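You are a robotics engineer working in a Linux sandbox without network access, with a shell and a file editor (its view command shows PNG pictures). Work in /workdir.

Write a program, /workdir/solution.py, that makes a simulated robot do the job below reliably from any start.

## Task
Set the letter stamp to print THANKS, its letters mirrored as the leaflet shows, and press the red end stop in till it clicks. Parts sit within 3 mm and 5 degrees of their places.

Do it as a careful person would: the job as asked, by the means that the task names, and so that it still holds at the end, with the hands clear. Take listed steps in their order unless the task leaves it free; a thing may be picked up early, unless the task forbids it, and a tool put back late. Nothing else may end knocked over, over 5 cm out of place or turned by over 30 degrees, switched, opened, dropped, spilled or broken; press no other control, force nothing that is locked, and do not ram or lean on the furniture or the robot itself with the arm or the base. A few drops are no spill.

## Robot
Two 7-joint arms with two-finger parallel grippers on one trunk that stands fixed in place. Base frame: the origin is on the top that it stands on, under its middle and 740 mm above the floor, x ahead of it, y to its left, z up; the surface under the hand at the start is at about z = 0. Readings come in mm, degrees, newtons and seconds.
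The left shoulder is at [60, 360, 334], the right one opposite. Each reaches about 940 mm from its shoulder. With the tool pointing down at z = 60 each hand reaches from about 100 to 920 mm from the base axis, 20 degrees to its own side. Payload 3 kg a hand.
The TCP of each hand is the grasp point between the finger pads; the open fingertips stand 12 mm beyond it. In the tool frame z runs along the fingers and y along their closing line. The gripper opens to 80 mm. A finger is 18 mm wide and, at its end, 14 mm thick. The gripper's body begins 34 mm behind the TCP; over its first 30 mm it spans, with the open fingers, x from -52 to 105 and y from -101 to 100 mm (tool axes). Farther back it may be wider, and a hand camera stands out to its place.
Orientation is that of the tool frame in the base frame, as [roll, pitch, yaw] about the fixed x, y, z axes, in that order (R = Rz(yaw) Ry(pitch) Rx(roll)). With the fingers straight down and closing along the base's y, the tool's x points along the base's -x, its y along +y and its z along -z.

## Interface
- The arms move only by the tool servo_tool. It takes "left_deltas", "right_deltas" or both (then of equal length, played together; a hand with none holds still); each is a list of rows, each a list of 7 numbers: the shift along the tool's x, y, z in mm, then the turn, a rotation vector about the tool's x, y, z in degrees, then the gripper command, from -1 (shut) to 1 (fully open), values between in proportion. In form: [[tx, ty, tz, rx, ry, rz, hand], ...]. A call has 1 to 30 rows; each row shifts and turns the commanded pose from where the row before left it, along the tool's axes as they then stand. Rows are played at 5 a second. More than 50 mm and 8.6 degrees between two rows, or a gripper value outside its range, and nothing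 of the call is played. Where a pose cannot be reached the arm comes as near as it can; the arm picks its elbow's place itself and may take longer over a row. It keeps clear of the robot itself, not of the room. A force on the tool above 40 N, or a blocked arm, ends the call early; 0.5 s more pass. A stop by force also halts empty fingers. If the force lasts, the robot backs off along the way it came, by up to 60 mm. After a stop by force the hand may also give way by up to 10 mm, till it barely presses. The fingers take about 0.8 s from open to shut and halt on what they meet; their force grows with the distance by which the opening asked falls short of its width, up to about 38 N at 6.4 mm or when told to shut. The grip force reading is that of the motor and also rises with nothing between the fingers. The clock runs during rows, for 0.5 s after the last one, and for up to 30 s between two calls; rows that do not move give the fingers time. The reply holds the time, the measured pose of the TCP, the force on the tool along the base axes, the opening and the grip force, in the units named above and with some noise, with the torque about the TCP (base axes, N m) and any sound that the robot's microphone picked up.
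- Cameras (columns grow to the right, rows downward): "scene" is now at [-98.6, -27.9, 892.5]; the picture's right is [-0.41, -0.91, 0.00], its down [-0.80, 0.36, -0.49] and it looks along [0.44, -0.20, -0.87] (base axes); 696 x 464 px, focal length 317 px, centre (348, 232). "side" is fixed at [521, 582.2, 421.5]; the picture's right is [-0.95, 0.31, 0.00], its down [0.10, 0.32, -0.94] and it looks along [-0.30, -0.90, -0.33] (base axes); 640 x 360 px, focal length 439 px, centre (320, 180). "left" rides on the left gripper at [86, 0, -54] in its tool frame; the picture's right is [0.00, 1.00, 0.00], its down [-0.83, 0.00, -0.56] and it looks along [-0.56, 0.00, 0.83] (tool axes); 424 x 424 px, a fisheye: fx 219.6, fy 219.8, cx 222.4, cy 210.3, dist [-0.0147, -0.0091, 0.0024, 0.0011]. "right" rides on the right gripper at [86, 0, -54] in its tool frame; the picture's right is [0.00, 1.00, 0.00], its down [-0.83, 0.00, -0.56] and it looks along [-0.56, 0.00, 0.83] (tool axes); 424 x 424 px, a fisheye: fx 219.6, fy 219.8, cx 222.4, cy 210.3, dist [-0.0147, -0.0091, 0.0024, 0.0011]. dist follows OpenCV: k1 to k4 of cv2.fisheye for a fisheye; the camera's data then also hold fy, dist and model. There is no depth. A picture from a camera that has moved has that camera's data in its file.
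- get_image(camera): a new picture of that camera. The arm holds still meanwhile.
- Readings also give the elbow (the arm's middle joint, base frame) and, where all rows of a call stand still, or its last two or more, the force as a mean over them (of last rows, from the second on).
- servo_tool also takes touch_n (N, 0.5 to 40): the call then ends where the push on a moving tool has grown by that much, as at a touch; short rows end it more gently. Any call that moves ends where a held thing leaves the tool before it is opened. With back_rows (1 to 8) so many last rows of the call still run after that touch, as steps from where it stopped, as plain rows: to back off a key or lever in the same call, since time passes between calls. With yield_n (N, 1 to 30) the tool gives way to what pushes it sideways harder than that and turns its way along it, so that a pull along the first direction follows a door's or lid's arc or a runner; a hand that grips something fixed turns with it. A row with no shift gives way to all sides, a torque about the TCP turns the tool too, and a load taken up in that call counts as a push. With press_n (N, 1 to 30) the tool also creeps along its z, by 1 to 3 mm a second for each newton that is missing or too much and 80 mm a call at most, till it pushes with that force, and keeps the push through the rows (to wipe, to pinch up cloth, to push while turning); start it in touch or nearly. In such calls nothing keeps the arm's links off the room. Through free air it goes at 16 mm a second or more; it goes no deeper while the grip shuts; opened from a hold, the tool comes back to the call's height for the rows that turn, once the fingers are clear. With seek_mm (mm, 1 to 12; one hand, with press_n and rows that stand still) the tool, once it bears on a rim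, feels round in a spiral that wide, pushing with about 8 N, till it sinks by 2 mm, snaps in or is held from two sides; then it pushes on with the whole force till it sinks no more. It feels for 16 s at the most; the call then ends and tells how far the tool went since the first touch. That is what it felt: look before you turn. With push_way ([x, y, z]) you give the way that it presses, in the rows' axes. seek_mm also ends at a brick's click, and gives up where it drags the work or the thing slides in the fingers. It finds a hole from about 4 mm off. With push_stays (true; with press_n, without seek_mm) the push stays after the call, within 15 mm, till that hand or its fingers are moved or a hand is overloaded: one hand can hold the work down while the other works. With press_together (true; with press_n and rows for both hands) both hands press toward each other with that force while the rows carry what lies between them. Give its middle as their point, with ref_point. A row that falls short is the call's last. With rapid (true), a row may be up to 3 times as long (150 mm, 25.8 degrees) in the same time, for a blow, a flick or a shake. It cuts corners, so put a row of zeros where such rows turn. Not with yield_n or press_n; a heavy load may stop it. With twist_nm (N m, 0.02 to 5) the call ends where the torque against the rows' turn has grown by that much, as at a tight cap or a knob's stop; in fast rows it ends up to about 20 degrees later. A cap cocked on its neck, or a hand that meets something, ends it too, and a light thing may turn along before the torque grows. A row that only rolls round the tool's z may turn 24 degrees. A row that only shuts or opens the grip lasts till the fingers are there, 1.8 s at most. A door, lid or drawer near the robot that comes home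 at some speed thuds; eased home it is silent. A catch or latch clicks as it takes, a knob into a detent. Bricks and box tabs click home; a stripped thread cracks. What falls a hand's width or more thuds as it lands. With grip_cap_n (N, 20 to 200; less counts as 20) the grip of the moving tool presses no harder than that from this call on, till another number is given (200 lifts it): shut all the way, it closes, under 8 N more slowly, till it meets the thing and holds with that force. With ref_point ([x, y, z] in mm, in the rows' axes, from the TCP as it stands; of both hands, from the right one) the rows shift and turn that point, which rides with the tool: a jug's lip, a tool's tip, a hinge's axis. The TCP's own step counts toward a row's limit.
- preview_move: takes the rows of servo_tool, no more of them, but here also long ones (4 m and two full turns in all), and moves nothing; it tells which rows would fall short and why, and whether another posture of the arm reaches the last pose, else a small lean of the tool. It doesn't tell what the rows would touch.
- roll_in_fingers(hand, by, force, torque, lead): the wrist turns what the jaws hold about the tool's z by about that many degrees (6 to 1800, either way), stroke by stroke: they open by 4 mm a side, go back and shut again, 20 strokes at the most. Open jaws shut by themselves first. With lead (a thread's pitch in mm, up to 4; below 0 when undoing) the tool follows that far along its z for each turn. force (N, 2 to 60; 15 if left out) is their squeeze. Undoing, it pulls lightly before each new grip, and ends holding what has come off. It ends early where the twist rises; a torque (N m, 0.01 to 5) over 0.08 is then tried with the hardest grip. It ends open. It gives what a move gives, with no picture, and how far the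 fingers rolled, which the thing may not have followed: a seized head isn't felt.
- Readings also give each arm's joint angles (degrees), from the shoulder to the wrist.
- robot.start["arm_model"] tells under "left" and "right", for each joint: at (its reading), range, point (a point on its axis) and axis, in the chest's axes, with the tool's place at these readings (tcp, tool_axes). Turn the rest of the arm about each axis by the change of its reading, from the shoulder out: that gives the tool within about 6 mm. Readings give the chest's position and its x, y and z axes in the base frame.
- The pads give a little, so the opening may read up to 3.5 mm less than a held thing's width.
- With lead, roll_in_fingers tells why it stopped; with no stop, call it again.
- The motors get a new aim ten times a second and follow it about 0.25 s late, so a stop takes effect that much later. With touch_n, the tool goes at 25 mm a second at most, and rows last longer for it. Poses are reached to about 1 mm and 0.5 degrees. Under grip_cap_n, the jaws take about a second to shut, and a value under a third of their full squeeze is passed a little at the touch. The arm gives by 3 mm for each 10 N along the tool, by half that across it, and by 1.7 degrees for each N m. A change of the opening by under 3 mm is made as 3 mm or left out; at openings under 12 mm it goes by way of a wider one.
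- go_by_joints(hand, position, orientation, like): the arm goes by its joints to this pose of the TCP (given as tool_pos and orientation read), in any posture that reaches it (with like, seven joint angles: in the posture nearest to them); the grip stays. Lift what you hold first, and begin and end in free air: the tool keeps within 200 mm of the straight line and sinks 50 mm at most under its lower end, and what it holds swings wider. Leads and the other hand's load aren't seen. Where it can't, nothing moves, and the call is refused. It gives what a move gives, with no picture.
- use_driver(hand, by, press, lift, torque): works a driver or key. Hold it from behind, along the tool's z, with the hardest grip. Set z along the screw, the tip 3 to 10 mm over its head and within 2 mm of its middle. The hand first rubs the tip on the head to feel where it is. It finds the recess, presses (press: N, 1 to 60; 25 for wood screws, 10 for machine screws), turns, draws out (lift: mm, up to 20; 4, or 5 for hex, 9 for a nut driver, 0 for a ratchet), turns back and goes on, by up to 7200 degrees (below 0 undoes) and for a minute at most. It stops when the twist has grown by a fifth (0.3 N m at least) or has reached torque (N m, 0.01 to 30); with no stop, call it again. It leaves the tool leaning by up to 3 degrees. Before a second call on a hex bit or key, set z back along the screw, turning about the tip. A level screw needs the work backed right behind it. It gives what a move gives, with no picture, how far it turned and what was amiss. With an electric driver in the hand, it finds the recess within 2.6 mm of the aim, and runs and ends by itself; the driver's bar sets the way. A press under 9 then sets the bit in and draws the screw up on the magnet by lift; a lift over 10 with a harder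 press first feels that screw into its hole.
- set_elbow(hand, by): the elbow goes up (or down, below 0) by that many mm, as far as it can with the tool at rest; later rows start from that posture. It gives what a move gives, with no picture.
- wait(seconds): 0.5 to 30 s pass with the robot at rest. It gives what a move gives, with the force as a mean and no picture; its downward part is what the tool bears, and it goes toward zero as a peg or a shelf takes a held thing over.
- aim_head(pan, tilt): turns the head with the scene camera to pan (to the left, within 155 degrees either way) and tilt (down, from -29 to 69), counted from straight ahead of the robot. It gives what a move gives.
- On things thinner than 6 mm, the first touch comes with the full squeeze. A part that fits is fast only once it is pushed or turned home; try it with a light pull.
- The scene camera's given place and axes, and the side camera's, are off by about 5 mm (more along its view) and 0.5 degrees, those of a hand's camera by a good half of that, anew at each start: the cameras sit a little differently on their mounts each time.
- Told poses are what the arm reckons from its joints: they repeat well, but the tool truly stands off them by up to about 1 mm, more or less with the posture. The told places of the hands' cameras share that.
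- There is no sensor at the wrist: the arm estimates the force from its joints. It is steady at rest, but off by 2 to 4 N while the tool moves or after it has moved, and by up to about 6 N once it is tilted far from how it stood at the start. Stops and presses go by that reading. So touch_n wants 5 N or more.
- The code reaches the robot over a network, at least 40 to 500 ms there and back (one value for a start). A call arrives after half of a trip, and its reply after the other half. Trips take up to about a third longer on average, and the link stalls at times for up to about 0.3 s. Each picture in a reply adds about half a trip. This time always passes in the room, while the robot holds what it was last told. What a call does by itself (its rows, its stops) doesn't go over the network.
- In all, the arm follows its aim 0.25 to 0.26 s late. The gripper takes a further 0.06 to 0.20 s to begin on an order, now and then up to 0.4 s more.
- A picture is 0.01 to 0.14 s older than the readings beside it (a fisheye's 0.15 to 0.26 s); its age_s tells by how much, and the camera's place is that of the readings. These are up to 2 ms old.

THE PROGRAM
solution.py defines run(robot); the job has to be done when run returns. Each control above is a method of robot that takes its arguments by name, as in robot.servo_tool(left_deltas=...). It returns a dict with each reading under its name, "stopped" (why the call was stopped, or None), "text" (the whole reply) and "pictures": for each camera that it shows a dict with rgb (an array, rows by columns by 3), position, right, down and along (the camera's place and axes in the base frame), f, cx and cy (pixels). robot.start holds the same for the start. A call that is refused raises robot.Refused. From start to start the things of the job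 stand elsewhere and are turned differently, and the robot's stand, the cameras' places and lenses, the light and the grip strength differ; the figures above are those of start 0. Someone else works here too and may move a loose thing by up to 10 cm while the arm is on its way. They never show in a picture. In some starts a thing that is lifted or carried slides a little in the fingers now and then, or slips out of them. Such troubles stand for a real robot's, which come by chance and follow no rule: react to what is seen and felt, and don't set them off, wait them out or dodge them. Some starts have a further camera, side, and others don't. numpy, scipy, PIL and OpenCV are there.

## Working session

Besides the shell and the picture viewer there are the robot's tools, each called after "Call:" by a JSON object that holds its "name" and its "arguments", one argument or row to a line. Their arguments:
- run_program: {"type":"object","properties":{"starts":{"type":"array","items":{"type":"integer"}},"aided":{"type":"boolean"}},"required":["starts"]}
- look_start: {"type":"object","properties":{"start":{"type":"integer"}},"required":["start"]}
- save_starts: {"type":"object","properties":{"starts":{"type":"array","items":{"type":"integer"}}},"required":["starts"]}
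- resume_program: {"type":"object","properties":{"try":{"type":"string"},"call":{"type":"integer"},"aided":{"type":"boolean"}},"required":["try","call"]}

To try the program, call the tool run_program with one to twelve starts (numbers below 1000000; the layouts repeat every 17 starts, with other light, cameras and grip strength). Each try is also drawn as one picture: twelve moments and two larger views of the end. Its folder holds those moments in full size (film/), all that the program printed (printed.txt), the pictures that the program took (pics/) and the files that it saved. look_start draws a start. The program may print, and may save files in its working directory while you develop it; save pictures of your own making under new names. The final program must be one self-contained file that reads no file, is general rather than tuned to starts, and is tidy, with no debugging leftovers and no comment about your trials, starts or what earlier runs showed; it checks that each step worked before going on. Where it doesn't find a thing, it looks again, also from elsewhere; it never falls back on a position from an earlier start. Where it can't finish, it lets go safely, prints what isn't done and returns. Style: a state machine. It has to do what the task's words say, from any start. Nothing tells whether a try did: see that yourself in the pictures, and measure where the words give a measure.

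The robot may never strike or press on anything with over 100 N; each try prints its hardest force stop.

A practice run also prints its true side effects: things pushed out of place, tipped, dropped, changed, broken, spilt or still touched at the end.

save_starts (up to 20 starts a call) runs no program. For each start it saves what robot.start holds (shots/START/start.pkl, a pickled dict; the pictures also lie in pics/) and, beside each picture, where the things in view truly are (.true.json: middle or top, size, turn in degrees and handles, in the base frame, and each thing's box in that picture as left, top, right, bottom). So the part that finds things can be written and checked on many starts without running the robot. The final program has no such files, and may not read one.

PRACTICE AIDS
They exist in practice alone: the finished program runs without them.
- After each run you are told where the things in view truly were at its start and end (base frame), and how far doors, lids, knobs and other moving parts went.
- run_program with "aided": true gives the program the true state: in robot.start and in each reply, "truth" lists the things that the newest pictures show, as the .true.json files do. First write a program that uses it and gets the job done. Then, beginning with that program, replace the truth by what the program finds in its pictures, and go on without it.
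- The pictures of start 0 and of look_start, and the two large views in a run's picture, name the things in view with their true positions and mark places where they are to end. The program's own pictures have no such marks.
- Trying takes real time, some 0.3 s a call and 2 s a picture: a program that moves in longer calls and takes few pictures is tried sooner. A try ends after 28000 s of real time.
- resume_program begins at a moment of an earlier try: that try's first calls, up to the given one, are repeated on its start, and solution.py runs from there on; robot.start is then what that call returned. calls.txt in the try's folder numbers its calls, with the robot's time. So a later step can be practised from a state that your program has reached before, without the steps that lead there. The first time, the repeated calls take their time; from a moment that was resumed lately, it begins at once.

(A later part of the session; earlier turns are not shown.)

Call:
{"name": "run_program", "arguments": {
  "starts": [537,503,505,333,571,588]
}}

```text
start 537: the program ran to its end; ended at 520 s after 302 calls; force stops 0; side effects: none; picture: runs/023_start537/film.png
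truly, at the start (base frame, mm): letter t block middle [160.0, -576.0, 15.0], turned -126.0 degrees; letter h block middle [444.0, -475.0, 15.0], turned -37.0 degrees; letter a block middle [418.0, -612.0, 15.0], turned 117.0 degrees; letter n block middle [355.0, -218.0, 15.0], turned -58.0 degrees; letter k block middle [438.0, -364.0, 15.0], turned 73.0 degrees; letter s block middle [219.0, -476.0, 15.0], turned 47.0 degrees; end stop middle [217.0, -341.0, 8.0], turned 40.0 degrees; sample mosaic middle [567.0, 148.0, 68.0], turned -90.0 degrees; gold diamond middle [410.0, -87.0, 13.0], turned -96.0 degrees; gold diamond middle [410.0, -2.0, 13.0], turned -111.0 degrees; letter r block middle [265.0, -677.0, 15.0], turned -86.0 degrees; gold diamond middle [335.0, -2.0, 13.0], turned -101.0 degrees; beige diamond middle [335.0, -87.0, 8.0], turned -83.0 degrees; black diamond middle [260.0, -87.0, 17.0], turned -88.0 degrees; black diamond middle [260.0, -2.0, 17.0], turned -97.0 degrees; letter e block middle [335.0, -262.0, 15.0], turned -96.0 degrees
truly, at the end (base frame, mm): letter t block middle [324.0, -540.0, 79.0], turned -90.0 degrees; letter h block middle [325.0, -518.0, 79.0], turned -90.0 degrees; letter a block middle [325.0, -493.0, 79.0], turned -90.0 degrees; letter n block middle [325.0, -466.0, 79.0], turned -90.0 degrees; letter k block middle [325.0, -443.0, 79.0], turned -90.0 degrees; letter s block middle [325.0, -422.0, 79.0], turned -90.0 degrees; end stop middle [325.0, -403.0, 71.0], turned 90.0 degrees
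GRIP: the fingers missed the letter T
The letter T is in the slot.
The letter H is in the slot.
The letter A is in the slot.
The letter N is in the slot.
The letter K is in the slot.
The letter S is in the slot.
GRIP: the right arm was stopped: stopped in row 4 (right hand): the held thing left the tool; the commanded pose is now the measured one
The end stop is in the slot.
Done: the stamp is set to THANKS and its end stop has clicked.

start 503: the program ran to its end; ended at 579 s after 330 calls; force stops 0; side effects: none; picture: runs/023_start503/film.png
truly, at the start (base frame, mm): letter t block middle [161.0, -576.0, 15.0], turned -126.0 degrees; letter h block middle [444.0, -475.0, 15.0], turned -37.0 degrees; letter a block middle [418.0, -612.0, 15.0], turned 117.0 degrees; letter n block middle [355.0, -218.0, 15.0], turned -58.0 degrees; letter k block middle [439.0, -364.0, 15.0], turned 73.0 degrees; letter s block middle [219.0, -476.0, 15.0], turned 47.0 degrees; end stop middle [217.0, -340.0, 8.0], turned 40.0 degrees; gold diamond middle [410.0, -87.0, 13.0], turned -96.0 degrees; gold diamond middle [410.0, -2.0, 13.0], turned -111.0 degrees; letter r block middle [265.0, -677.0, 15.0], turned -86.0 degrees; sample mosaic middle [567.0, 148.0, 68.0], turned -90.0 degrees; beige diamond middle [335.0, -87.0, 8.0], turned -83.0 degrees; gold diamond middle [335.0, -2.0, 13.0], turned -101.0 degrees; letter e block middle [335.0, -262.0, 15.0], turned -96.0 degrees; black diamond middle [260.0, -87.0, 17.0], turned -88.0 degrees; black diamond middle [260.0, -2.0, 17.0], turned -97.0 degrees
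truly, at the end (base frame, mm): letter t block middle [324.0, -539.0, 79.0], turned -90.0 degrees; letter h block middle [324.0, -517.0, 79.0], turned -90.0 degrees; letter a block middle [324.0, -492.0, 79.0], turned -90.0 degrees; letter n block middle [324.0, -466.0, 79.0], turned -90.0 degrees; letter k block middle [324.0, -443.0, 79.0], turned -90.0 degrees; letter s block middle [324.0, -422.0, 79.0], turned -90.0 degrees; end stop middle [325.0, -403.0, 71.0], turned 90.0 degrees
The letter T is in the slot.
The letter H is in the slot.
The letter A is in the slot.
The letter N is in the slot.
CARRY: the right arm was stopped: stopped (right hand): the held thing left the tool; the commanded pose is now the measured one
GRIP: the fingers missed the letter K
The letter K is in the slot.
The letter S is in the slot.
The end stop is in the slot.
Done: the stamp is set to THANKS and its end stop has clicked.

start 505: the program ran to its end; ended at 341 s after 221 calls; force stops 0; side effects: none; picture: runs/023_start505/film.png
truly, at the start (base frame, mm): letter t block middle [468.0, -84.0, 15.0], turned -121.0 degrees; letter h block middle [259.0, -258.0, 15.0], turned 41.0 degrees; letter a block middle [376.0, -454.0, 15.0], turned 59.0 degrees; letter n block middle [471.0, 60.0, 15.0], turned -57.0 degrees; letter k block middle [451.0, -151.0, 15.0], turned -23.0 degrees; letter s block middle [471.0, -233.0, 15.0], turned -54.0 degrees; end stop middle [164.0, -202.0, 8.0], turned -128.0 degrees; letter r block middle [265.0, -377.0, 15.0], turned -86.0 degrees; stamp holder middle [325.0, -172.0, 41.0], turned -90.0 degrees; stamp leaflet middle [605.0, -268.0, 133.0], turned -90.0 degrees; letter e block middle [335.0, 38.0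, 15.0], turned -96.0 degrees; gold diamond middle [410.0, 213.0, 13.0], turned -96.0 degrees
truly, at the end (base frame, mm): letter t block middle [326.0, -239.0, 79.0], turned -90.0 degrees; letter h block middle [325.0, -217.0, 79.0], turned 90.0 degrees; letter a block middle [326.0, -192.0, 79.0], turned -90.0 degrees; letter n block middle [326.0, -167.0, 79.0], turned -90.0 degrees; letter k block middle [326.0, -143.0, 79.0], turned -90.0 degrees; letter s block middle [325.0, -123.0, 79.0], turned -90.0 degrees; end stop middle [325.0, -103.0, 71.0], turned 90.0 degrees
The letter T is in the slot.
The letter H is in the slot.
The letter A is in the slot.
The letter N is in the slot.
The letter K is in the slot.
The letter S is in the slot.
The end stop is in the slot.
Done: the stamp is set to THANKS and its end stop has clicked.

start 333: the program ran to its end; ended at 179 s after 106 calls; force stops 0; side effects: letter n is still touched; picture: runs/023_start333/film.png
truly, at the start (base frame, mm): letter t block middle [161.0, -576.0, 15.0], turned -126.0 degrees; letter h block middle [444.0, -475.0, 15.0], turned -37.0 degrees; letter a block middle [418.0, -612.0, 15.0], turned 117.0 degrees; letter n block middle [355.0, -218.0, 15.0], turned -58.0 degrees; letter k block middle [439.0, -364.0, 15.0], turned 73.0 degrees; letter s block middle [219.0, -476.0, 15.0], turned 47.0 degrees; end stop middle [217.0, -340.0, 8.0], turned 40.0 degrees; gold diamond middle [410.0, -87.0, 13.0], turned -96.0 degrees; gold diamond middle [410.0, -2.0, 13.0], turned -111.0 degrees; sample mosaic middle [567.0, 148.0, 68.0], turned -90.0 degrees; gold diamond middle [335.0, -2.0, 13.0], turned -101.0 degrees; beige diamond middle [335.0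, -87.0, 8.0], turned -83.0 degrees; black diamond middle [260.0, -87.0, 17.0], turned -88.0 degrees; letter r block middle [265.0, -677.0, 15.0], turned -86.0 degrees; black diamond middle [260.0, -2.0, 17.0], turned -97.0 degrees; letter e block middle [335.0, -262.0, 15.0], turned -96.0 degrees
truly, at the end (base frame, mm): letter t block middle [326.0, -539.0, 79.0], turned -90.0 degrees; letter h block middle [326.0, -517.0, 79.0], turned -90.0 degrees; letter a block middle [326.0, -491.0, 79.0], turned -90.0 degrees; letter n block middle [326.0, -468.0, 124.0], turned -91.0 degrees; letter k block middle [439.0, -364.0, 15.0], turned 73.0 degrees; letter s block middle [219.0, -476.0, 15.0], turned 47.0 degrees; end stop middle [217.0, -340.0, 8.0], turned 40.0 degrees; stamp holder middle [326.0, -472.0, 41.0], turned -90.0 degrees; letter e block middle [335.0, -262.0, 15.0], turned -96.0 degrees; letter r block middle [265.0, -677.0, 15.0], turned -86.0 degrees; stamp leaflet middle [607.0, -441.0, 133.0], turned -93.0 degrees; beige diamond middle [335.0, -87.0, 8.0], turned -83.0 degrees; black diamond middle [260.0, -87.0, 17.0], turned -88.0 degrees; gold diamond middle [410.0, -87.0, 13.0], turned -96.0 degrees
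The letter T is in the slot.
The letter H is in the slot.
The letter A is in the slot.
AIM: the letter N has slid too far in the fingers
RECOVER: there is no room to set the letter N down
RECOVER: there is no room to set the letter N down
RECOVER: there is no room to set the letter N down
RECOVER: there is no room to set the letter N down
RECOVER: there is no room to set the letter N down
RECOVER: there is no room to set the letter N down
RECOVER: there is no room to set the letter N down
RECOVER: there is no room to set the letter N down
RECOVER: there is no room to set the letter N down
RECOVER: there is no room to set the letter N down
RECOVER: there is no room to set the letter N down
RECOVER: there is no room to set the letter N down
RECOVER: there is no room to set the letter N down
RECOVER: there is no room to set the letter N down
RECOVER: there is no room to set the letter N down
RECOVER: there is no room to set the letter N down
RECOVER: there is no room to set the letter N down
RECOVER: there is no room to set the letter N down
RECOVER: there is no room to set the letter N down
RECOVER: there is no room to set the letter N down
RECOVER: there is no room to set the letter N down
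RECOVER: there is no room to set the letter N down
RECOVER: there is no room to set the letter N down
RECOVER: there is no room to set the letter N down
RECOVER: there is no room to set the letter N down
RECOVER: there is no room to set the letter N down
RECOVER: there is no room to set the letter N down
RECOVER: there is no room to set the letter N down
RECOVER: there is no room to set the letter N down
RECOVER: there is no room to set the letter N down
WITHDRAW: there is no room to set the letter N down
Not done: the letter N is not in its place; the letter K is not in its place; the letter S is not in its place; the end stop is not in its place; the end stop has not clicked.

start 571: the program ran to its end; ended at 683 s after 413 calls; force stops 0; side effects: none; picture: runs/023_start571/film.png
truly, at the start (base frame, mm): letter t block middle [161.0, -576.0, 15.0], turned -126.0 degrees; letter h block middle [444.0, -475.0, 15.0], turned -37.0 degrees; letter a block middle [418.0, -612.0, 15.0], turned 117.0 degrees; letter n block middle [355.0, -218.0, 15.0], turned -58.0 degrees; letter k block middle [439.0, -364.0, 15.0], turned 73.0 degrees; letter s block middle [219.0, -476.0, 15.0], turned 47.0 degrees; end stop middle [217.0, -340.0, 8.0], turned 40.0 degrees; letter r block middle [265.0, -677.0, 15.0], turned -86.0 degrees; gold diamond middle [410.0, -87.0, 13.0], turned -96.0 degrees; gold diamond middle [410.0, -2.0, 13.0], turned -111.0 degrees; sample mosaic middle [567.0, 148.0, 68.0], turned -90.0 degrees; beige diamond middle [335.0, -87.0, 8.0], turned -83.0 degrees; gold diamond middle [335.0, -2.0, 13.0], turned -101.0 degrees
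truly, at the end (base frame, mm): letter t block middle [326.0, -539.0, 79.0], turned -90.0 degrees; letter h block middle [326.0, -517.0, 79.0], turned 90.0 degrees; letter a block middle [326.0, -492.0, 79.0], turned -90.0 degrees; letter n block middle [326.0, -466.0, 79.0], turned -90.0 degrees; letter k block middle [326.0, -442.0, 79.0], turned -90.0 degrees; letter s block middle [326.0, -422.0, 79.0], turned -90.0 degrees; end stop middle [326.0, -403.0, 71.0], turned 90.0 degrees
The letter T is in the slot.
GRIP: the fingers missed the letter H
CARRY: the right arm was stopped: stopped (right hand): the held thing left the tool; the commanded pose is now the measured one
CARRY: the right arm was stopped: stopped in row 6 (right hand): the held thing left the tool; the commanded pose is now the measured one
The letter H is in the slot.
The letter A is in the slot.
GRIP: the left arm was stopped: stopped in row 6 (left hand): the held thing left the tool; the commanded pose is now the measured one
The letter N is in the slot.
The letter K is in the slot.
The letter S is in the slot.
The end stop is in the slot.
Done: the stamp is set to THANKS and its end stop has clicked.

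start 588: the program ran to its end; ended at 183 s after 114 calls; force stops 0; side effects: letter n is still touched; picture: runs/023_start588/film.png
truly, at the start (base frame, mm): letter t block middle [161.0, -576.0, 15.0], turned -126.0 degrees; letter h block middle [444.0, -475.0, 15.0], turned -37.0 degrees; letter a block middle [418.0, -612.0, 15.0], turned 117.0 degrees; letter n block middle [355.0, -218.0, 15.0], turned -58.0 degrees; letter k block middle [439.0, -364.0, 15.0], turned 73.0 degrees; letter s block middle [219.0, -476.0, 15.0], turned 47.0 degrees; end stop middle [217.0, -340.0, 8.0], turned 40.0 degrees; gold diamond middle [410.0, -87.0, 13.0], turned -96.0 degrees; gold diamond middle [410.0, -2.0, 13.0], turned -111.0 degrees; sample mosaic middle [567.0, 148.0, 68.0], turned -90.0 degrees; letter r block middle [265.0, -677.0, 15.0], turned -86.0 degrees; beige diamond middle [335.0, -87.0, 8.0], turned -83.0 degrees; gold diamond middle [335.0, -2.0, 13.0], turned -101.0 degrees; letter e block middle [335.0, -262.0, 15.0], turned -96.0 degrees; black diamond middle [260.0, -87.0, 17.0], turned -88.0 degrees; stamp leaflet middle [607.0, -441.0, 133.0], turned -93.0 degrees
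truly, at the end (base frame, mm): letter t block middle [325.0, -539.0, 79.0], turned -90.0 degrees; letter h block middle [325.0, -517.0, 79.0], turned -90.0 degrees; letter a block middle [325.0, -492.0, 79.0], turned -90.0 degrees; letter n block middle [325.0, -467.0, 124.0], turned -90.0 degrees; letter k block middle [439.0, -364.0, 15.0], turned 73.0 degrees; letter s block middle [219.0, -476.0, 15.0], turned 47.0 degrees; end stop middle [217.0, -340.0, 8.0], turned 40.0 degrees; stamp holder middle [325.0, -472.0, 41.0], turned -90.0 degrees; letter e block middle [335.0, -262.0, 15.0], turned -96.0 degrees; letter r block middle [265.0, -677.0, 15.0], turned -86.0 degrees; stamp leaflet middle [607.0, -441.0, 133.0], turned -93.0 degrees; beige diamond middle [335.0, -87.0, 8.0], turned -83.0 degrees; black diamond middle [260.0, -87.0, 17.0], turned -88.0 degrees; gold diamond middle [410.0, -87.0, 13.0], turned -96.0 degrees
The letter T is in the slot.
The letter H is in the slot.
The letter A is in the slot.
AIM: the letter N has slid too far in the fingers
RECOVER: there is no room to set the letter N down
RECOVER: there is no room to set the letter N down
RECOVER: there is no room to set the letter N down
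RECOVER: there is no room to set the letter N down
RECOVER: there is no room to set the letter N down
RECOVER: there is no room to set the letter N down
RECOVER: there is no room to set the letter N down
RECOVER: there is no room to set the letter N down
RECOVER: there is no room to set the letter N down
RECOVER: there is no room to set the letter N down
RECOVER: there is no room to set the letter N down
RECOVER: there is no room to set the letter N down
RECOVER: there is no room to set the letter N down
RECOVER: there is no room to set the letter N down
RECOVER: there is no room to set the letter N down
RECOVER: there is no room to set the letter N down
RECOVER: there is no room to set the letter N down
RECOVER: there is no room to set the letter N down
RECOVER: there is no room to set the letter N down
RECOVER: there is no room to set the letter N down
RECOVER: there is no room to set the letter N down
RECOVER: there is no room to set the letter N down
RECOVER: there is no room to set the letter N down
RECOVER: there is no room to set the letter N down
RECOVER: there is no room to set the letter N down
RECOVER: there is no room to set the letter N down
RECOVER: there is no room to set the letter N down
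RECOVER: there is no room to set the letter N down
RECOVER: there is no room to set the letter N down
RECOVER: there is no room to set the letter N down
WITHDRAW: there is no room to set the letter N down
Not done: the letter N is not in its place; the letter K is not in its place; the letter S is not in its place; the end stop is not in its place; the end stop has not clicked.
```

```bash
cd /workdir; for r in 023_start333 023_start588; do n=$(grep -n "slid too far" runs/$r/trace.txt | head -1 | cut -d: -f1); sed -n "$((n-26)),$((n+3))p" runs/$r/trace.txt | grep -v refine | cut -c1-170; done; grep -E "DEVIATION|STRAYED" runs/023*/trace.txt | cut -c10-110
```

```text
APPROACH cpu17
   DEVIATION 4 [-44. -42.  40. 131.  36.  79. -82.]
   #91 t153 r [ 475.8 -270.1  448.2] rel[-203.7  149.4  448.2] h-114 t-11 gap37.2 F[ 0.4 -0.9 -0.1] q[-40, -40, 38, 132, 34, 77, -80]  
   #92 t156 r [ 425.5 -360.1  709.2] rel[-113.6   99.4  709.2] h-180 t-15 gap37.2 F[ 0.2  0.3 -0.1] q[0, -30, 0, 95, 0, 100, 0]  
   #93 t157 l [425.1 360.1 708.4] rel[-833.7   96.9  708.4] h180 t-15 gap37.2 F[-0.7 -1.3  0.9] q[-1, -30, 0, 95, 0, 100, 0]  
   DEVIATION 9 [ 30.  -1.   1. 108.  -9.  53. -80.]
   #94 t160 l [604.   61.5 450.1] rel[-535.7  276.7  450.1] h67 t5 gap37.2 F[-0.5  1.   2.9] q[21, -1, 9, 109, -9, 53, -80]  
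   STRAYED [  60.   28.    1.  122.  -18.    6. -159.]
   DEVIATION 4 [  60.   28.    1.  122.  -18.    6. -159.]
   #95 t163 l [ 354.5 -216.3  127.2] rel[-257.2   28.   127.2] h-57 t24 gap37.2 F[-1.1  0.1  2.2] q[58, 28, 3, 121, -22, 7, -156]  
   #96 t164 l [ 354.5 -216.   127.3] rel[-257.5   28.   127.3] h-57 t24 gap37.2 F[-0.9 -0.3  2.2] q[58, 28, 3, 121, -22, 7, -156]  
   look 14 (call 97)
GRIP cpu18
   #98 t166 l [ 354.2 -216.    72.8] rel[-257.4   27.7   72.8] h-59 t24 gap37.2 F[-0.2  0.9  2.8] q[59, 36, 0, 119, -25, 2, -154]  
   #99 t169 l [ 353.6 -216.5   27.1] rel[-256.9   27.1   27.1] h-59 t24 gap37.2 F[-0.9  0.9  2.4] q[62, 42, -3, 116, -26, -2, -152]  
   #100 t170 l [ 353.5 -216.5   27.1] rel[-256.9   27.    27.1] h-59 t24 gap25.4 F[-0.9  0.8  2.4] q[62, 42, -3, 116, -26, -3, -152]  
   #101 t172 l [ 353.6 -216.   128.4] rel[-257.4   27.1  128.4] h-59 t24 gap25.4 F[-1.4  1.2  1.5] q[56, 28, 5, 122, -23, 7, -158]  
CARRY cpu18
   #102 t174 l [ 322.3 -361.1  204.8] rel[-112.3   -3.8  204.8] h-80 t32 gap25.4 F[0.1 1.2 2.2] q[50, 38, 20, 97, -32, 16, -167]  
   #103 t176 l [ 322.5 -454.3  316.8] rel[-19.1  -3.4 316.8] h-95 t41 gap25.4 F[-1.1 -0.3  2.9] q[49, 47, 32, 74, -36, 24, -179]  
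   #104 t178 l [ 325.6 -465.1  136.7] rel[ -8.3  -0.2 136.7] h-90 t24 gap25.4 F[-0.7 -1.   1.7] q[53, 74, 40, 46, -38, 47, -189]  
AIM cpu18
   #105 t179 l [ 325.6 -465.1  136.8] rel[ -8.3  -0.2 136.8] h-90 t24 gap25.4 F[-0.5 -1.1  1.7] q[53, 74, 41, 46, -38, 47, -189]  
   look 15 (call 106)
  hold change N [ 0.3 -0.1 -0.6][ 0.2 -1.  -0.2]
  holder [ 325.7 -472.4    0.2] -90.08 share 1.00
  SETBACK the letter N has slid too far in the fingers
RECOVER cpu19
  SETBACK there is no room to set the letter N down
RECOVER cpu19
   DEVIATION 4 [  66.   29.  -74.  143.   58.   75. -121.]
   #98 t158 r [ 433.8 -340.8  118.8] rel[-131.6  108.7  118.8] h-118 t-27 gap37.4 F[ 2.3 -3.2 -1.9] q[63, 25, -71, 143, 56, 72, -119]  
   #99 t160 r [ 485.6 -271.3  278.8] rel[-201.2  160.5  278.8] h-128 t-22 gap37.4 F[ 2.7 -1.8 -2.1] q[38, 2, -42, 127, 35, 86, -76]  
   #100 t162 r [ 424.8 -360.7  709.3] rel[-111.7   99.7  709.3] h180 t-15 gap37.4 F[0.  0.6 0.6] q[0, -30, 0, 95, 0, 100, 0]  
   #101 t163 l [425.4 360.  708.4] rel[-832.4   99.9  708.4] h180 t-15 gap37.4 F[ 0.5  1.  -0.2] q[0, -30, 0, 95, 0, 100, 0]  
   DEVIATION 8 [ 30.  -1.   1. 108.  -9.  53. -80.]
   #102 t166 l [603.2  59.5 450.5] rel[-532.   277.9  450.5] h66 t5 gap37.4 F[ 0.5 -0.1 -0.3] q[21, -1, 9, 108, -9, 53, -80]  
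   STRAYED [  60.   28.    1.  122.  -18.    7. -159.]
   DEVIATION 4 [  60.   28.    1.  122.  -18.    7. -159.]
   #103 t169 l [ 354.8 -216.6  127.4] rel[-255.8   29.6  127.4] h-57 t24 gap37.4 F[ 1.2 -0.1  0.7] q[58, 28, 3, 121, -21, 7, -156]  
   #104 t169 l [ 354.9 -216.6  127.7] rel[-255.8   29.7  127.7] h-57 t24 gap37.4 F[ 0.7 -0.7  0.5] q[58, 28, 3, 121, -21, 7, -156]  
   look 14 (call 105)
GRIP cpu25
   #106 t171 l [ 354.4 -216.2   72.2] rel[-256.2   29.2   72.2] h-58 t24 gap37.4 F[-1.5 -0.4 -0.3] q[60, 36, 0, 119, -24, 2, -154]  
   #107 t174 l [ 354.3 -216.8   27.6] rel[-255.6   29.1   27.6] h-58 t24 gap37.4 F[-0.2 -0.4  0.1] q[63, 42, -3, 116, -25, -3, -152]  
   #108 t175 l [ 354.3 -216.7   27.4] rel[-255.7   29.1   27.4] h-58 t24 gap25.2 F[-0.1 -0.3  0. ] q[63, 42, -3, 116, -25, -3, -152]  
   #109 t177 l [ 354.1 -216.5  127.8] rel[-255.9   28.9  127.8] h-58 t24 gap25.2 F[ 0.3 -0.1 -0.7] q[57, 28, 4, 121, -22, 7, -157]  
CARRY cpu25
   #110 t179 l [ 323.9 -359.5  203.1] rel[-112.9   -1.2  203.1] h-79 t32 gap25.2 F[-0.1 -0.3 -0.4] q[55, 37, 15, 98, -26, 15, -170]  
   #111 t180 l [ 324.8 -452.   314.2] rel[-20.4  -0.2 314.2] h-94 t41 gap25.2 F[-1.4 -1.4 -0.1] q[49, 47, 31, 74, -36, 24, -178]  
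   #112 t182 l [ 324.8 -464.5  136.7] rel[ -7.9  -0.2 136.7] h-90 t24 gap25.2 F[ 0.3 -1.9  0.1] q[53, 73, 40, 47, -36, 46, -189]  
AIM cpu25
   #113 t183 l [ 324.7 -464.4  136.7] rel[ -8.   -0.3 136.7] h-90 t24 gap25.2 F[ 0.3 -2.  -0.1] q[53, 73, 40, 47, -36, 46, -189]  
   look 15 (call 114)
  hold change N [-0.7 -0.  -1.5][ 0.1 -0.7  0.2]
  holder [ 325.3 -472.2   -0.3] -90.05 share 1.00
  SETBACK the letter N has slid too far in the fingers
RECOVER cpu25
  SETBACK there is no room to set the letter N down
RECOVER cpu26
start333/trace.txt:   DEVIATION 3 [ 24.  72. -94. 162.  74. 110. -11.]
start333/trace.txt:   DEVIATION 5 [-23.   5. -12. 150.   2.  26.  27.]
start333/trace.txt:   DEVIATION 3 [-55. -28.  35. 159.  39.  44. -70.]
start333/trace.txt:   DEVIATION 5 [ -89.  -60.   83.  168.   76.   63. -165.]
start333/trace.txt:   DEVIATION 4 [-44. -42.  40. 131.  36.  79. -82.]
start333/trace.txt:   DEVIATION 9 [ 30.  -1.   1. 108.  -9.  53. -80.]
start333/trace.txt:   STRAYED [  60.   28.    1.  122.  -18.    6. -159.]
start333/trace.txt:   DEVIATION 4 [  60.   28.    1.  122.  -18.    6. -159.]
start503/trace.txt:   DEVIATION 3 [ 27.  10. -72. 147.  58.  81.  10.]
start503/trace.txt:   DEVIATION 4 [-11.   3.  -7. 148.   6.  40.  13.]
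start503/trace.txt:   DEVIATION 4 [-19.  -7.  -7. 158.  11.  37.  28.]
start503/trace.txt:   DEVIATION 3 [-56. -28.  35. 159.  39.  44. -70.]
start503/trace.txt:   DEVIATION 5 [ -89.  -60.   82.  168.   76.   62. -165.]
start503/trace.txt:   DEVIATION 4 [-44. -42.  40. 131.  36.  79. -82.]
start503/trace.txt:   DEVIATION 9 [ 30.  -1.   1. 108.  -8.  53. -81.]
start503/trace.txt:   STRAYED [  61.   28.    1.  122.  -16.    6. -161.]
start503/trace.txt:   DEVIATION 5 [  61.   28.    1.  122.  -16.    6. -161.]
start503/trace.txt:   DEVIATION 3 [  53.   37.   18.   98.  -29.   15. -168.]
start503/trace.txt:   DEVIATION 7 [ 29.  -2.   8. 110.  -2.  56.  -8.]
start503/trace.txt:   DEVIATION 9 [-78. -59.  83. 161.  66.  97. -10.]
start503/trace.txt:   DEVIATION 5 [-87. -66.  80. 168.  79.  83.  15.]
start503/trace.txt:   DEVIATION 8 [ 11.   2.  10. 158.   9.  35.  13.]
start503/trace.txt:   DEVIATION 5 [ 33.   0.   1. 101.  -0.  71.   3.]
start503/trace.txt:   DEVIATION 3 [ 18. -13.  28. 166.  -4.  60. -13.]
start503/trace.txt:   DEVIATION 4 [  4.  -9. -49. 163. -57.  15.  62.]
start503/trace.txt:   DEVIATION 6 [ -20.   18.  -49.  157. -134.   -8.   76.]
start503/trace.txt:   DEVIATION 8 [ -12.   10.  -41.  161. -136.  -12.   79.]
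start503/trace.txt:   DEVIATION 3 [  -5.   13.  -56.  155. -149.  -20.   89.]
start503/trace.txt:   DEVIATION 3 [  38.   38.  -79.  155. -145.  -23.   63.]
start503/trace.txt:   DEVIATION 6 [-15.  -7.  17. 168. 149. -20.  40.]
start503/trace.txt:   DEVIATION 7 [-54.  -2. -13. 168. -45.  36.  -2.]
start503/trace.txt:   DEVIATION 4 [ -66.   -7.  -10.  164. -126.   -5.   14.]
start503/trace.txt:   DEVIATION 12 [ -36.   -2.    1.  156. -105.   28.   12.]
start503/trace.txt:   STRAYED [ -6.   2.  11. 149. -81.  60.   6.]
start503/trace.txt:   DEVIATION 10 [-22.   3. -24. 145. -14.  43. -35.]
start503/trace.txt:   STRAYED [-22.   3. -24. 145. -14.  43. -35.]
start505/trace.txt:   STRAYED [ -21.    8.   25.  153. -129.  -26. -133.]
start505/trace.txt:   STRAYED [42. 65. 23. 51.  4. 84. 55.]
start505/trace.txt:   DEVIATION 3 [22.  0.  6. 98.  4. 79. 25.]
start537/trace.txt:   DEVIATION 3 [ 24.  73. -94. 161.  73. 111. -13.]
start537/trace.txt:   DEVIATION 3 [  42.   76. -102.  155.   61.   91.  -53.]
start537/trace.txt:   DEVIATION 3 [ 12.  73. -94. 164.  65. 107. -27.]
start537/trace.txt:   DEVIATION 3 [ 39.  42. -84. 147.  66.  96.  -1.]
start537/trace.txt:   DEVIATION 4 [  3.   3. -21. 148.   8.  40.  13.]
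start537/trace.txt:   DEVIATION 4 [-24.   5. -11. 149.   2.  26.  27.]
start537/trace.txt:   DEVIATION 4 [ -67.  -44.   52.  162.   54.   56. -102.]
start537/trace.txt:   DEVIATION 5 [ -90.  -69.   85.  168.   80.   71. -167.]
start537/trace.txt:   DEVIATION 4 [-44. -47.  42. 132.  39.  82. -83.]
start537/trace.txt:   DEVIATION 9 [ 30.  -1.   0. 109.  -7.  53. -81.]
start537/trace.txt:   STRAYED [  61.   28.    0.  122.  -15.    6. -161.]
start537/trace.txt:   DEVIATION 4 [  61.   28.    0.  122.  -15.    6. -161.]
start537/trace.txt:   DEVIATION 8 [-15.  -0.  14. 154.   4.  36.  11.]
start537/trace.txt:   STRAYED [-15.  -0.  14. 154.   4.  36.  11.]
start537/trace.txt:   DEVIATION 20 [-30.  -2.  21. 156.   7.  36.  15.]
start537/trace.txt:   STRAYED [-30.  -2.  21. 156.   7.  36.  15.]
start537/trace.txt:   DEVIATION 4 [-98. -69.  80. 164.  72.  83.   6.]
start537/trace.txt:   DEVIATION 5 [-97. -58.  79. 164.  74.  86.   9.]
start537/trace.txt:   DEVIATION 5 [ -63.   -1.   42.  158.  149.  -25. -175.]
start537/trace.txt:   DEVIATION 4 [ -61.   14.   22.  150.  154.  -27. -195.]
start537/trace.txt:   DEVIATION 3 [ -15.   15.   -4.  158.  130.  -27. -195.]
start537/trace.txt:   DEVIATION 5 [ -26.   -8.    5.  157.  125.  -22. -179.]
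start537/trace.txt:   STRAYED [-90. -56.  77. 166.  74.  83.  13.]
start537/trace.txt:   DEVIATION 3 [-55. -46.  42. 164.  81.  55. -22.]
start537/trace.txt:   DEVIATION 5 [-90. -56.  77. 166.  74.  83.  13.]
start537/trace.txt:   DEVIATION 3 [-56. -28.  63. 157. 100.  36.  23.]
start537/trace.txt:   DEVIATION 4 [-20.   9.  42. 163. 139. -16.  30.]
start537/trace.txt:   DEVIATION 9 [ -9.   2.  25. 147.  79.   9.  10.]
start537/trace.txt:   STRAYED [ -1.  -5.  13. 131.  17.  33.  -7.]
start537/trace.txt:   DEVIATION 5 [-27.   6.  49. 166. 144. -15.  39.]
start537/trace.txt:   STRAYED [-32.  -8.   5. 164. 129.  -4. -97.]
start537/trace.txt:   DEVIATION 5 [ -34.   -1.   -3.  165.  127.    2. -133.]
start537/trace.txt:   DEVIATION 28 [-62.   3.  20. 160. 139. -12. -62.]
start537/trace.txt:   STRAYED [-62.   3.  20. 160. 139. -12. -62.]
start537/trace.txt:   DEVIATION 3 [-63.   6.  18. 157. 149. -19. -30.]
start537/trace.txt:   DEVIATION 8 [-21.   3. -25. 145. -14.  43. -35.]
start537/trace.txt:   STRAYED [-21.   3. -25. 145. -14.  43. -35.]
start571/trace.txt:   DEVIATION 3 [ 21.   5. -50. 137.  40.  63.   4.]
start571/trace.txt:   DEVIATION 4 [ -0.   4. -17. 148.   8.  40.  13.]
start571/trace.txt:   DEVIATION 5 [ -1.   6. -16. 158.  73.   6.  91.]
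start571/trace.txt:   STRAYED [ 23. -30. -84. 157. 143. -21. -29.]
start571/trace.txt:   STRAYED [ 23. -30. -84. 157. 143. -21. -29.]
start571/trace.txt:   STRAYED [ 23. -30. -84. 157. 143. -21. -29.]
start571/trace.txt:   STRAYED [ 23. -30. -84. 157. 143. -21. -29.]
start571/trace.txt:   STRAYED [ 23. -30. -84. 157. 143. -21. -29.]
start571/trace.txt:   DEVIATION 3 [-20.  -9.   3. 154.  -5.  49. -13.]
start571/trace.txt:   DEVIATION 7 [-18.   5. -39. 154.  14.  56. -38.]
start571/trace.txt:   DEVIATION 3 [  8.  59. -67. 160.  57.  79. -64.]
start571/trace.txt:   DEVIATION 3 [  2.  76. -78. 168.  69.  83. -69.]
start571/trace.txt:   DEVIATION 5 [-20.  -2. -37. 152. -78.  14. -68.]
start571/trace.txt:   DEVIATION 5 [-24.   5. -42. 148. -86.   9. -71.]
start571/trace.txt:   DEVIATION 9 [-17.   1. -42. 150. -67.   7. -39.]
start571/trace.txt:   STRAYED [-17.   1. -42. 150. -67.   7. -39.]
start571/trace.txt:   DEVIATION 6 [ 17.  34. -63. 153.  -0.  -2.  71.]
start571/trace.txt:   DEVIATION 12 [ -3.  -1. -52. 161. -13.  34. -13.]
start571/trace.txt:   STRAYED [ -3.  -1. -52. 161. -13.  34. -13.]
start571/trace.txt:   DEVIATION 4 [ 12.  56. -91. 162.  80. 106.   3.]
start571/trace.txt:   DEVIATION 4 [ 39.  16. -59. 150.  37.  45. -61.]
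start571/trace.txt:   DEVIATION 3 [  82.   26.  -87.  151.   68.   65. -146.]
start571/trace.txt:   DEVIATION 3 [  66.   22.  -73.  141.   55.   70. -117.]
start571/trace.txt:   DEVIATION 9 [ 30.  -1.   0. 108.  -7.  53. -82.]
start571/trace.txt:   STRAYED [  62.   28.    0.  122.  -14.    6. -163.]
start571/trace.txt:   DEVIATION 3 [  62.   28.    0.  122.  -14.    6. -163.]
start571/trace.txt:   DEVIATION 4 [  61.   28.    1.  121.  -16.    7. -161.]
start571/trace.txt:   DEVIATION 3 [  58.   16.    3.  111.  -19.    6. -167.]
start571/trace.txt:   DEVIATION 7 [ 28.  -2.   8. 110.  -2.  56.  -8.]
start571/trace.txt:   DEVIATION 5 [-112.  -63.   84.  159.   75.  103.    1.]
start571/trace.txt:   DEVIATION 4 [-92. -39.  67. 159.  98.  58. -60.]
start571/trace.txt:   DEVIATION 5 [ -55.   -3.   36.  159.  148.  -23. -185.]
start571/trace.txt:   DEVIATION 4 [ -67.   16.   -6.  155. -146.  -26.   13.]
start571/trace.txt:   DEVIATION 5 [ -55.   -2.  -13.  154. -132.  -22.    2.]
start571/trace.txt:   DEVIATION 6 [ -33.   -3.    5.  156. -103.   19.   -2.]
start571/trace.txt:   DEVIATION 11 [-23.   3. -23. 145. -14.  43. -35.]
start571/trace.txt:   STRAYED [-23.   3. -23. 145. -14.  43. -35.]
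start588/trace.txt:   DEVIATION 4 [  8.  -3. -44. 143.  -4.  58. -36.]
start588/trace.txt:   DEVIATION 3 [ 24.  72. -94. 161.  72. 109. -13.]
start588/trace.txt:   DEVIATION 3 [ 54.  60. -86. 135.  66.  78.   9.]
start588/trace.txt:   DEVIATION 4 [  66.   29.  -74.  143.   58.   75. -121.]
start588/trace.txt:   DEVIATION 8 [ 30.  -1.   1. 108.  -9.  53. -80.]
start588/trace.txt:   STRAYED [  60.   28.    1.  122.  -18.    7. -159.]
start588/trace.txt:   DEVIATION 4 [  60.   28.    1.  122.  -18.    7. -159.]
```

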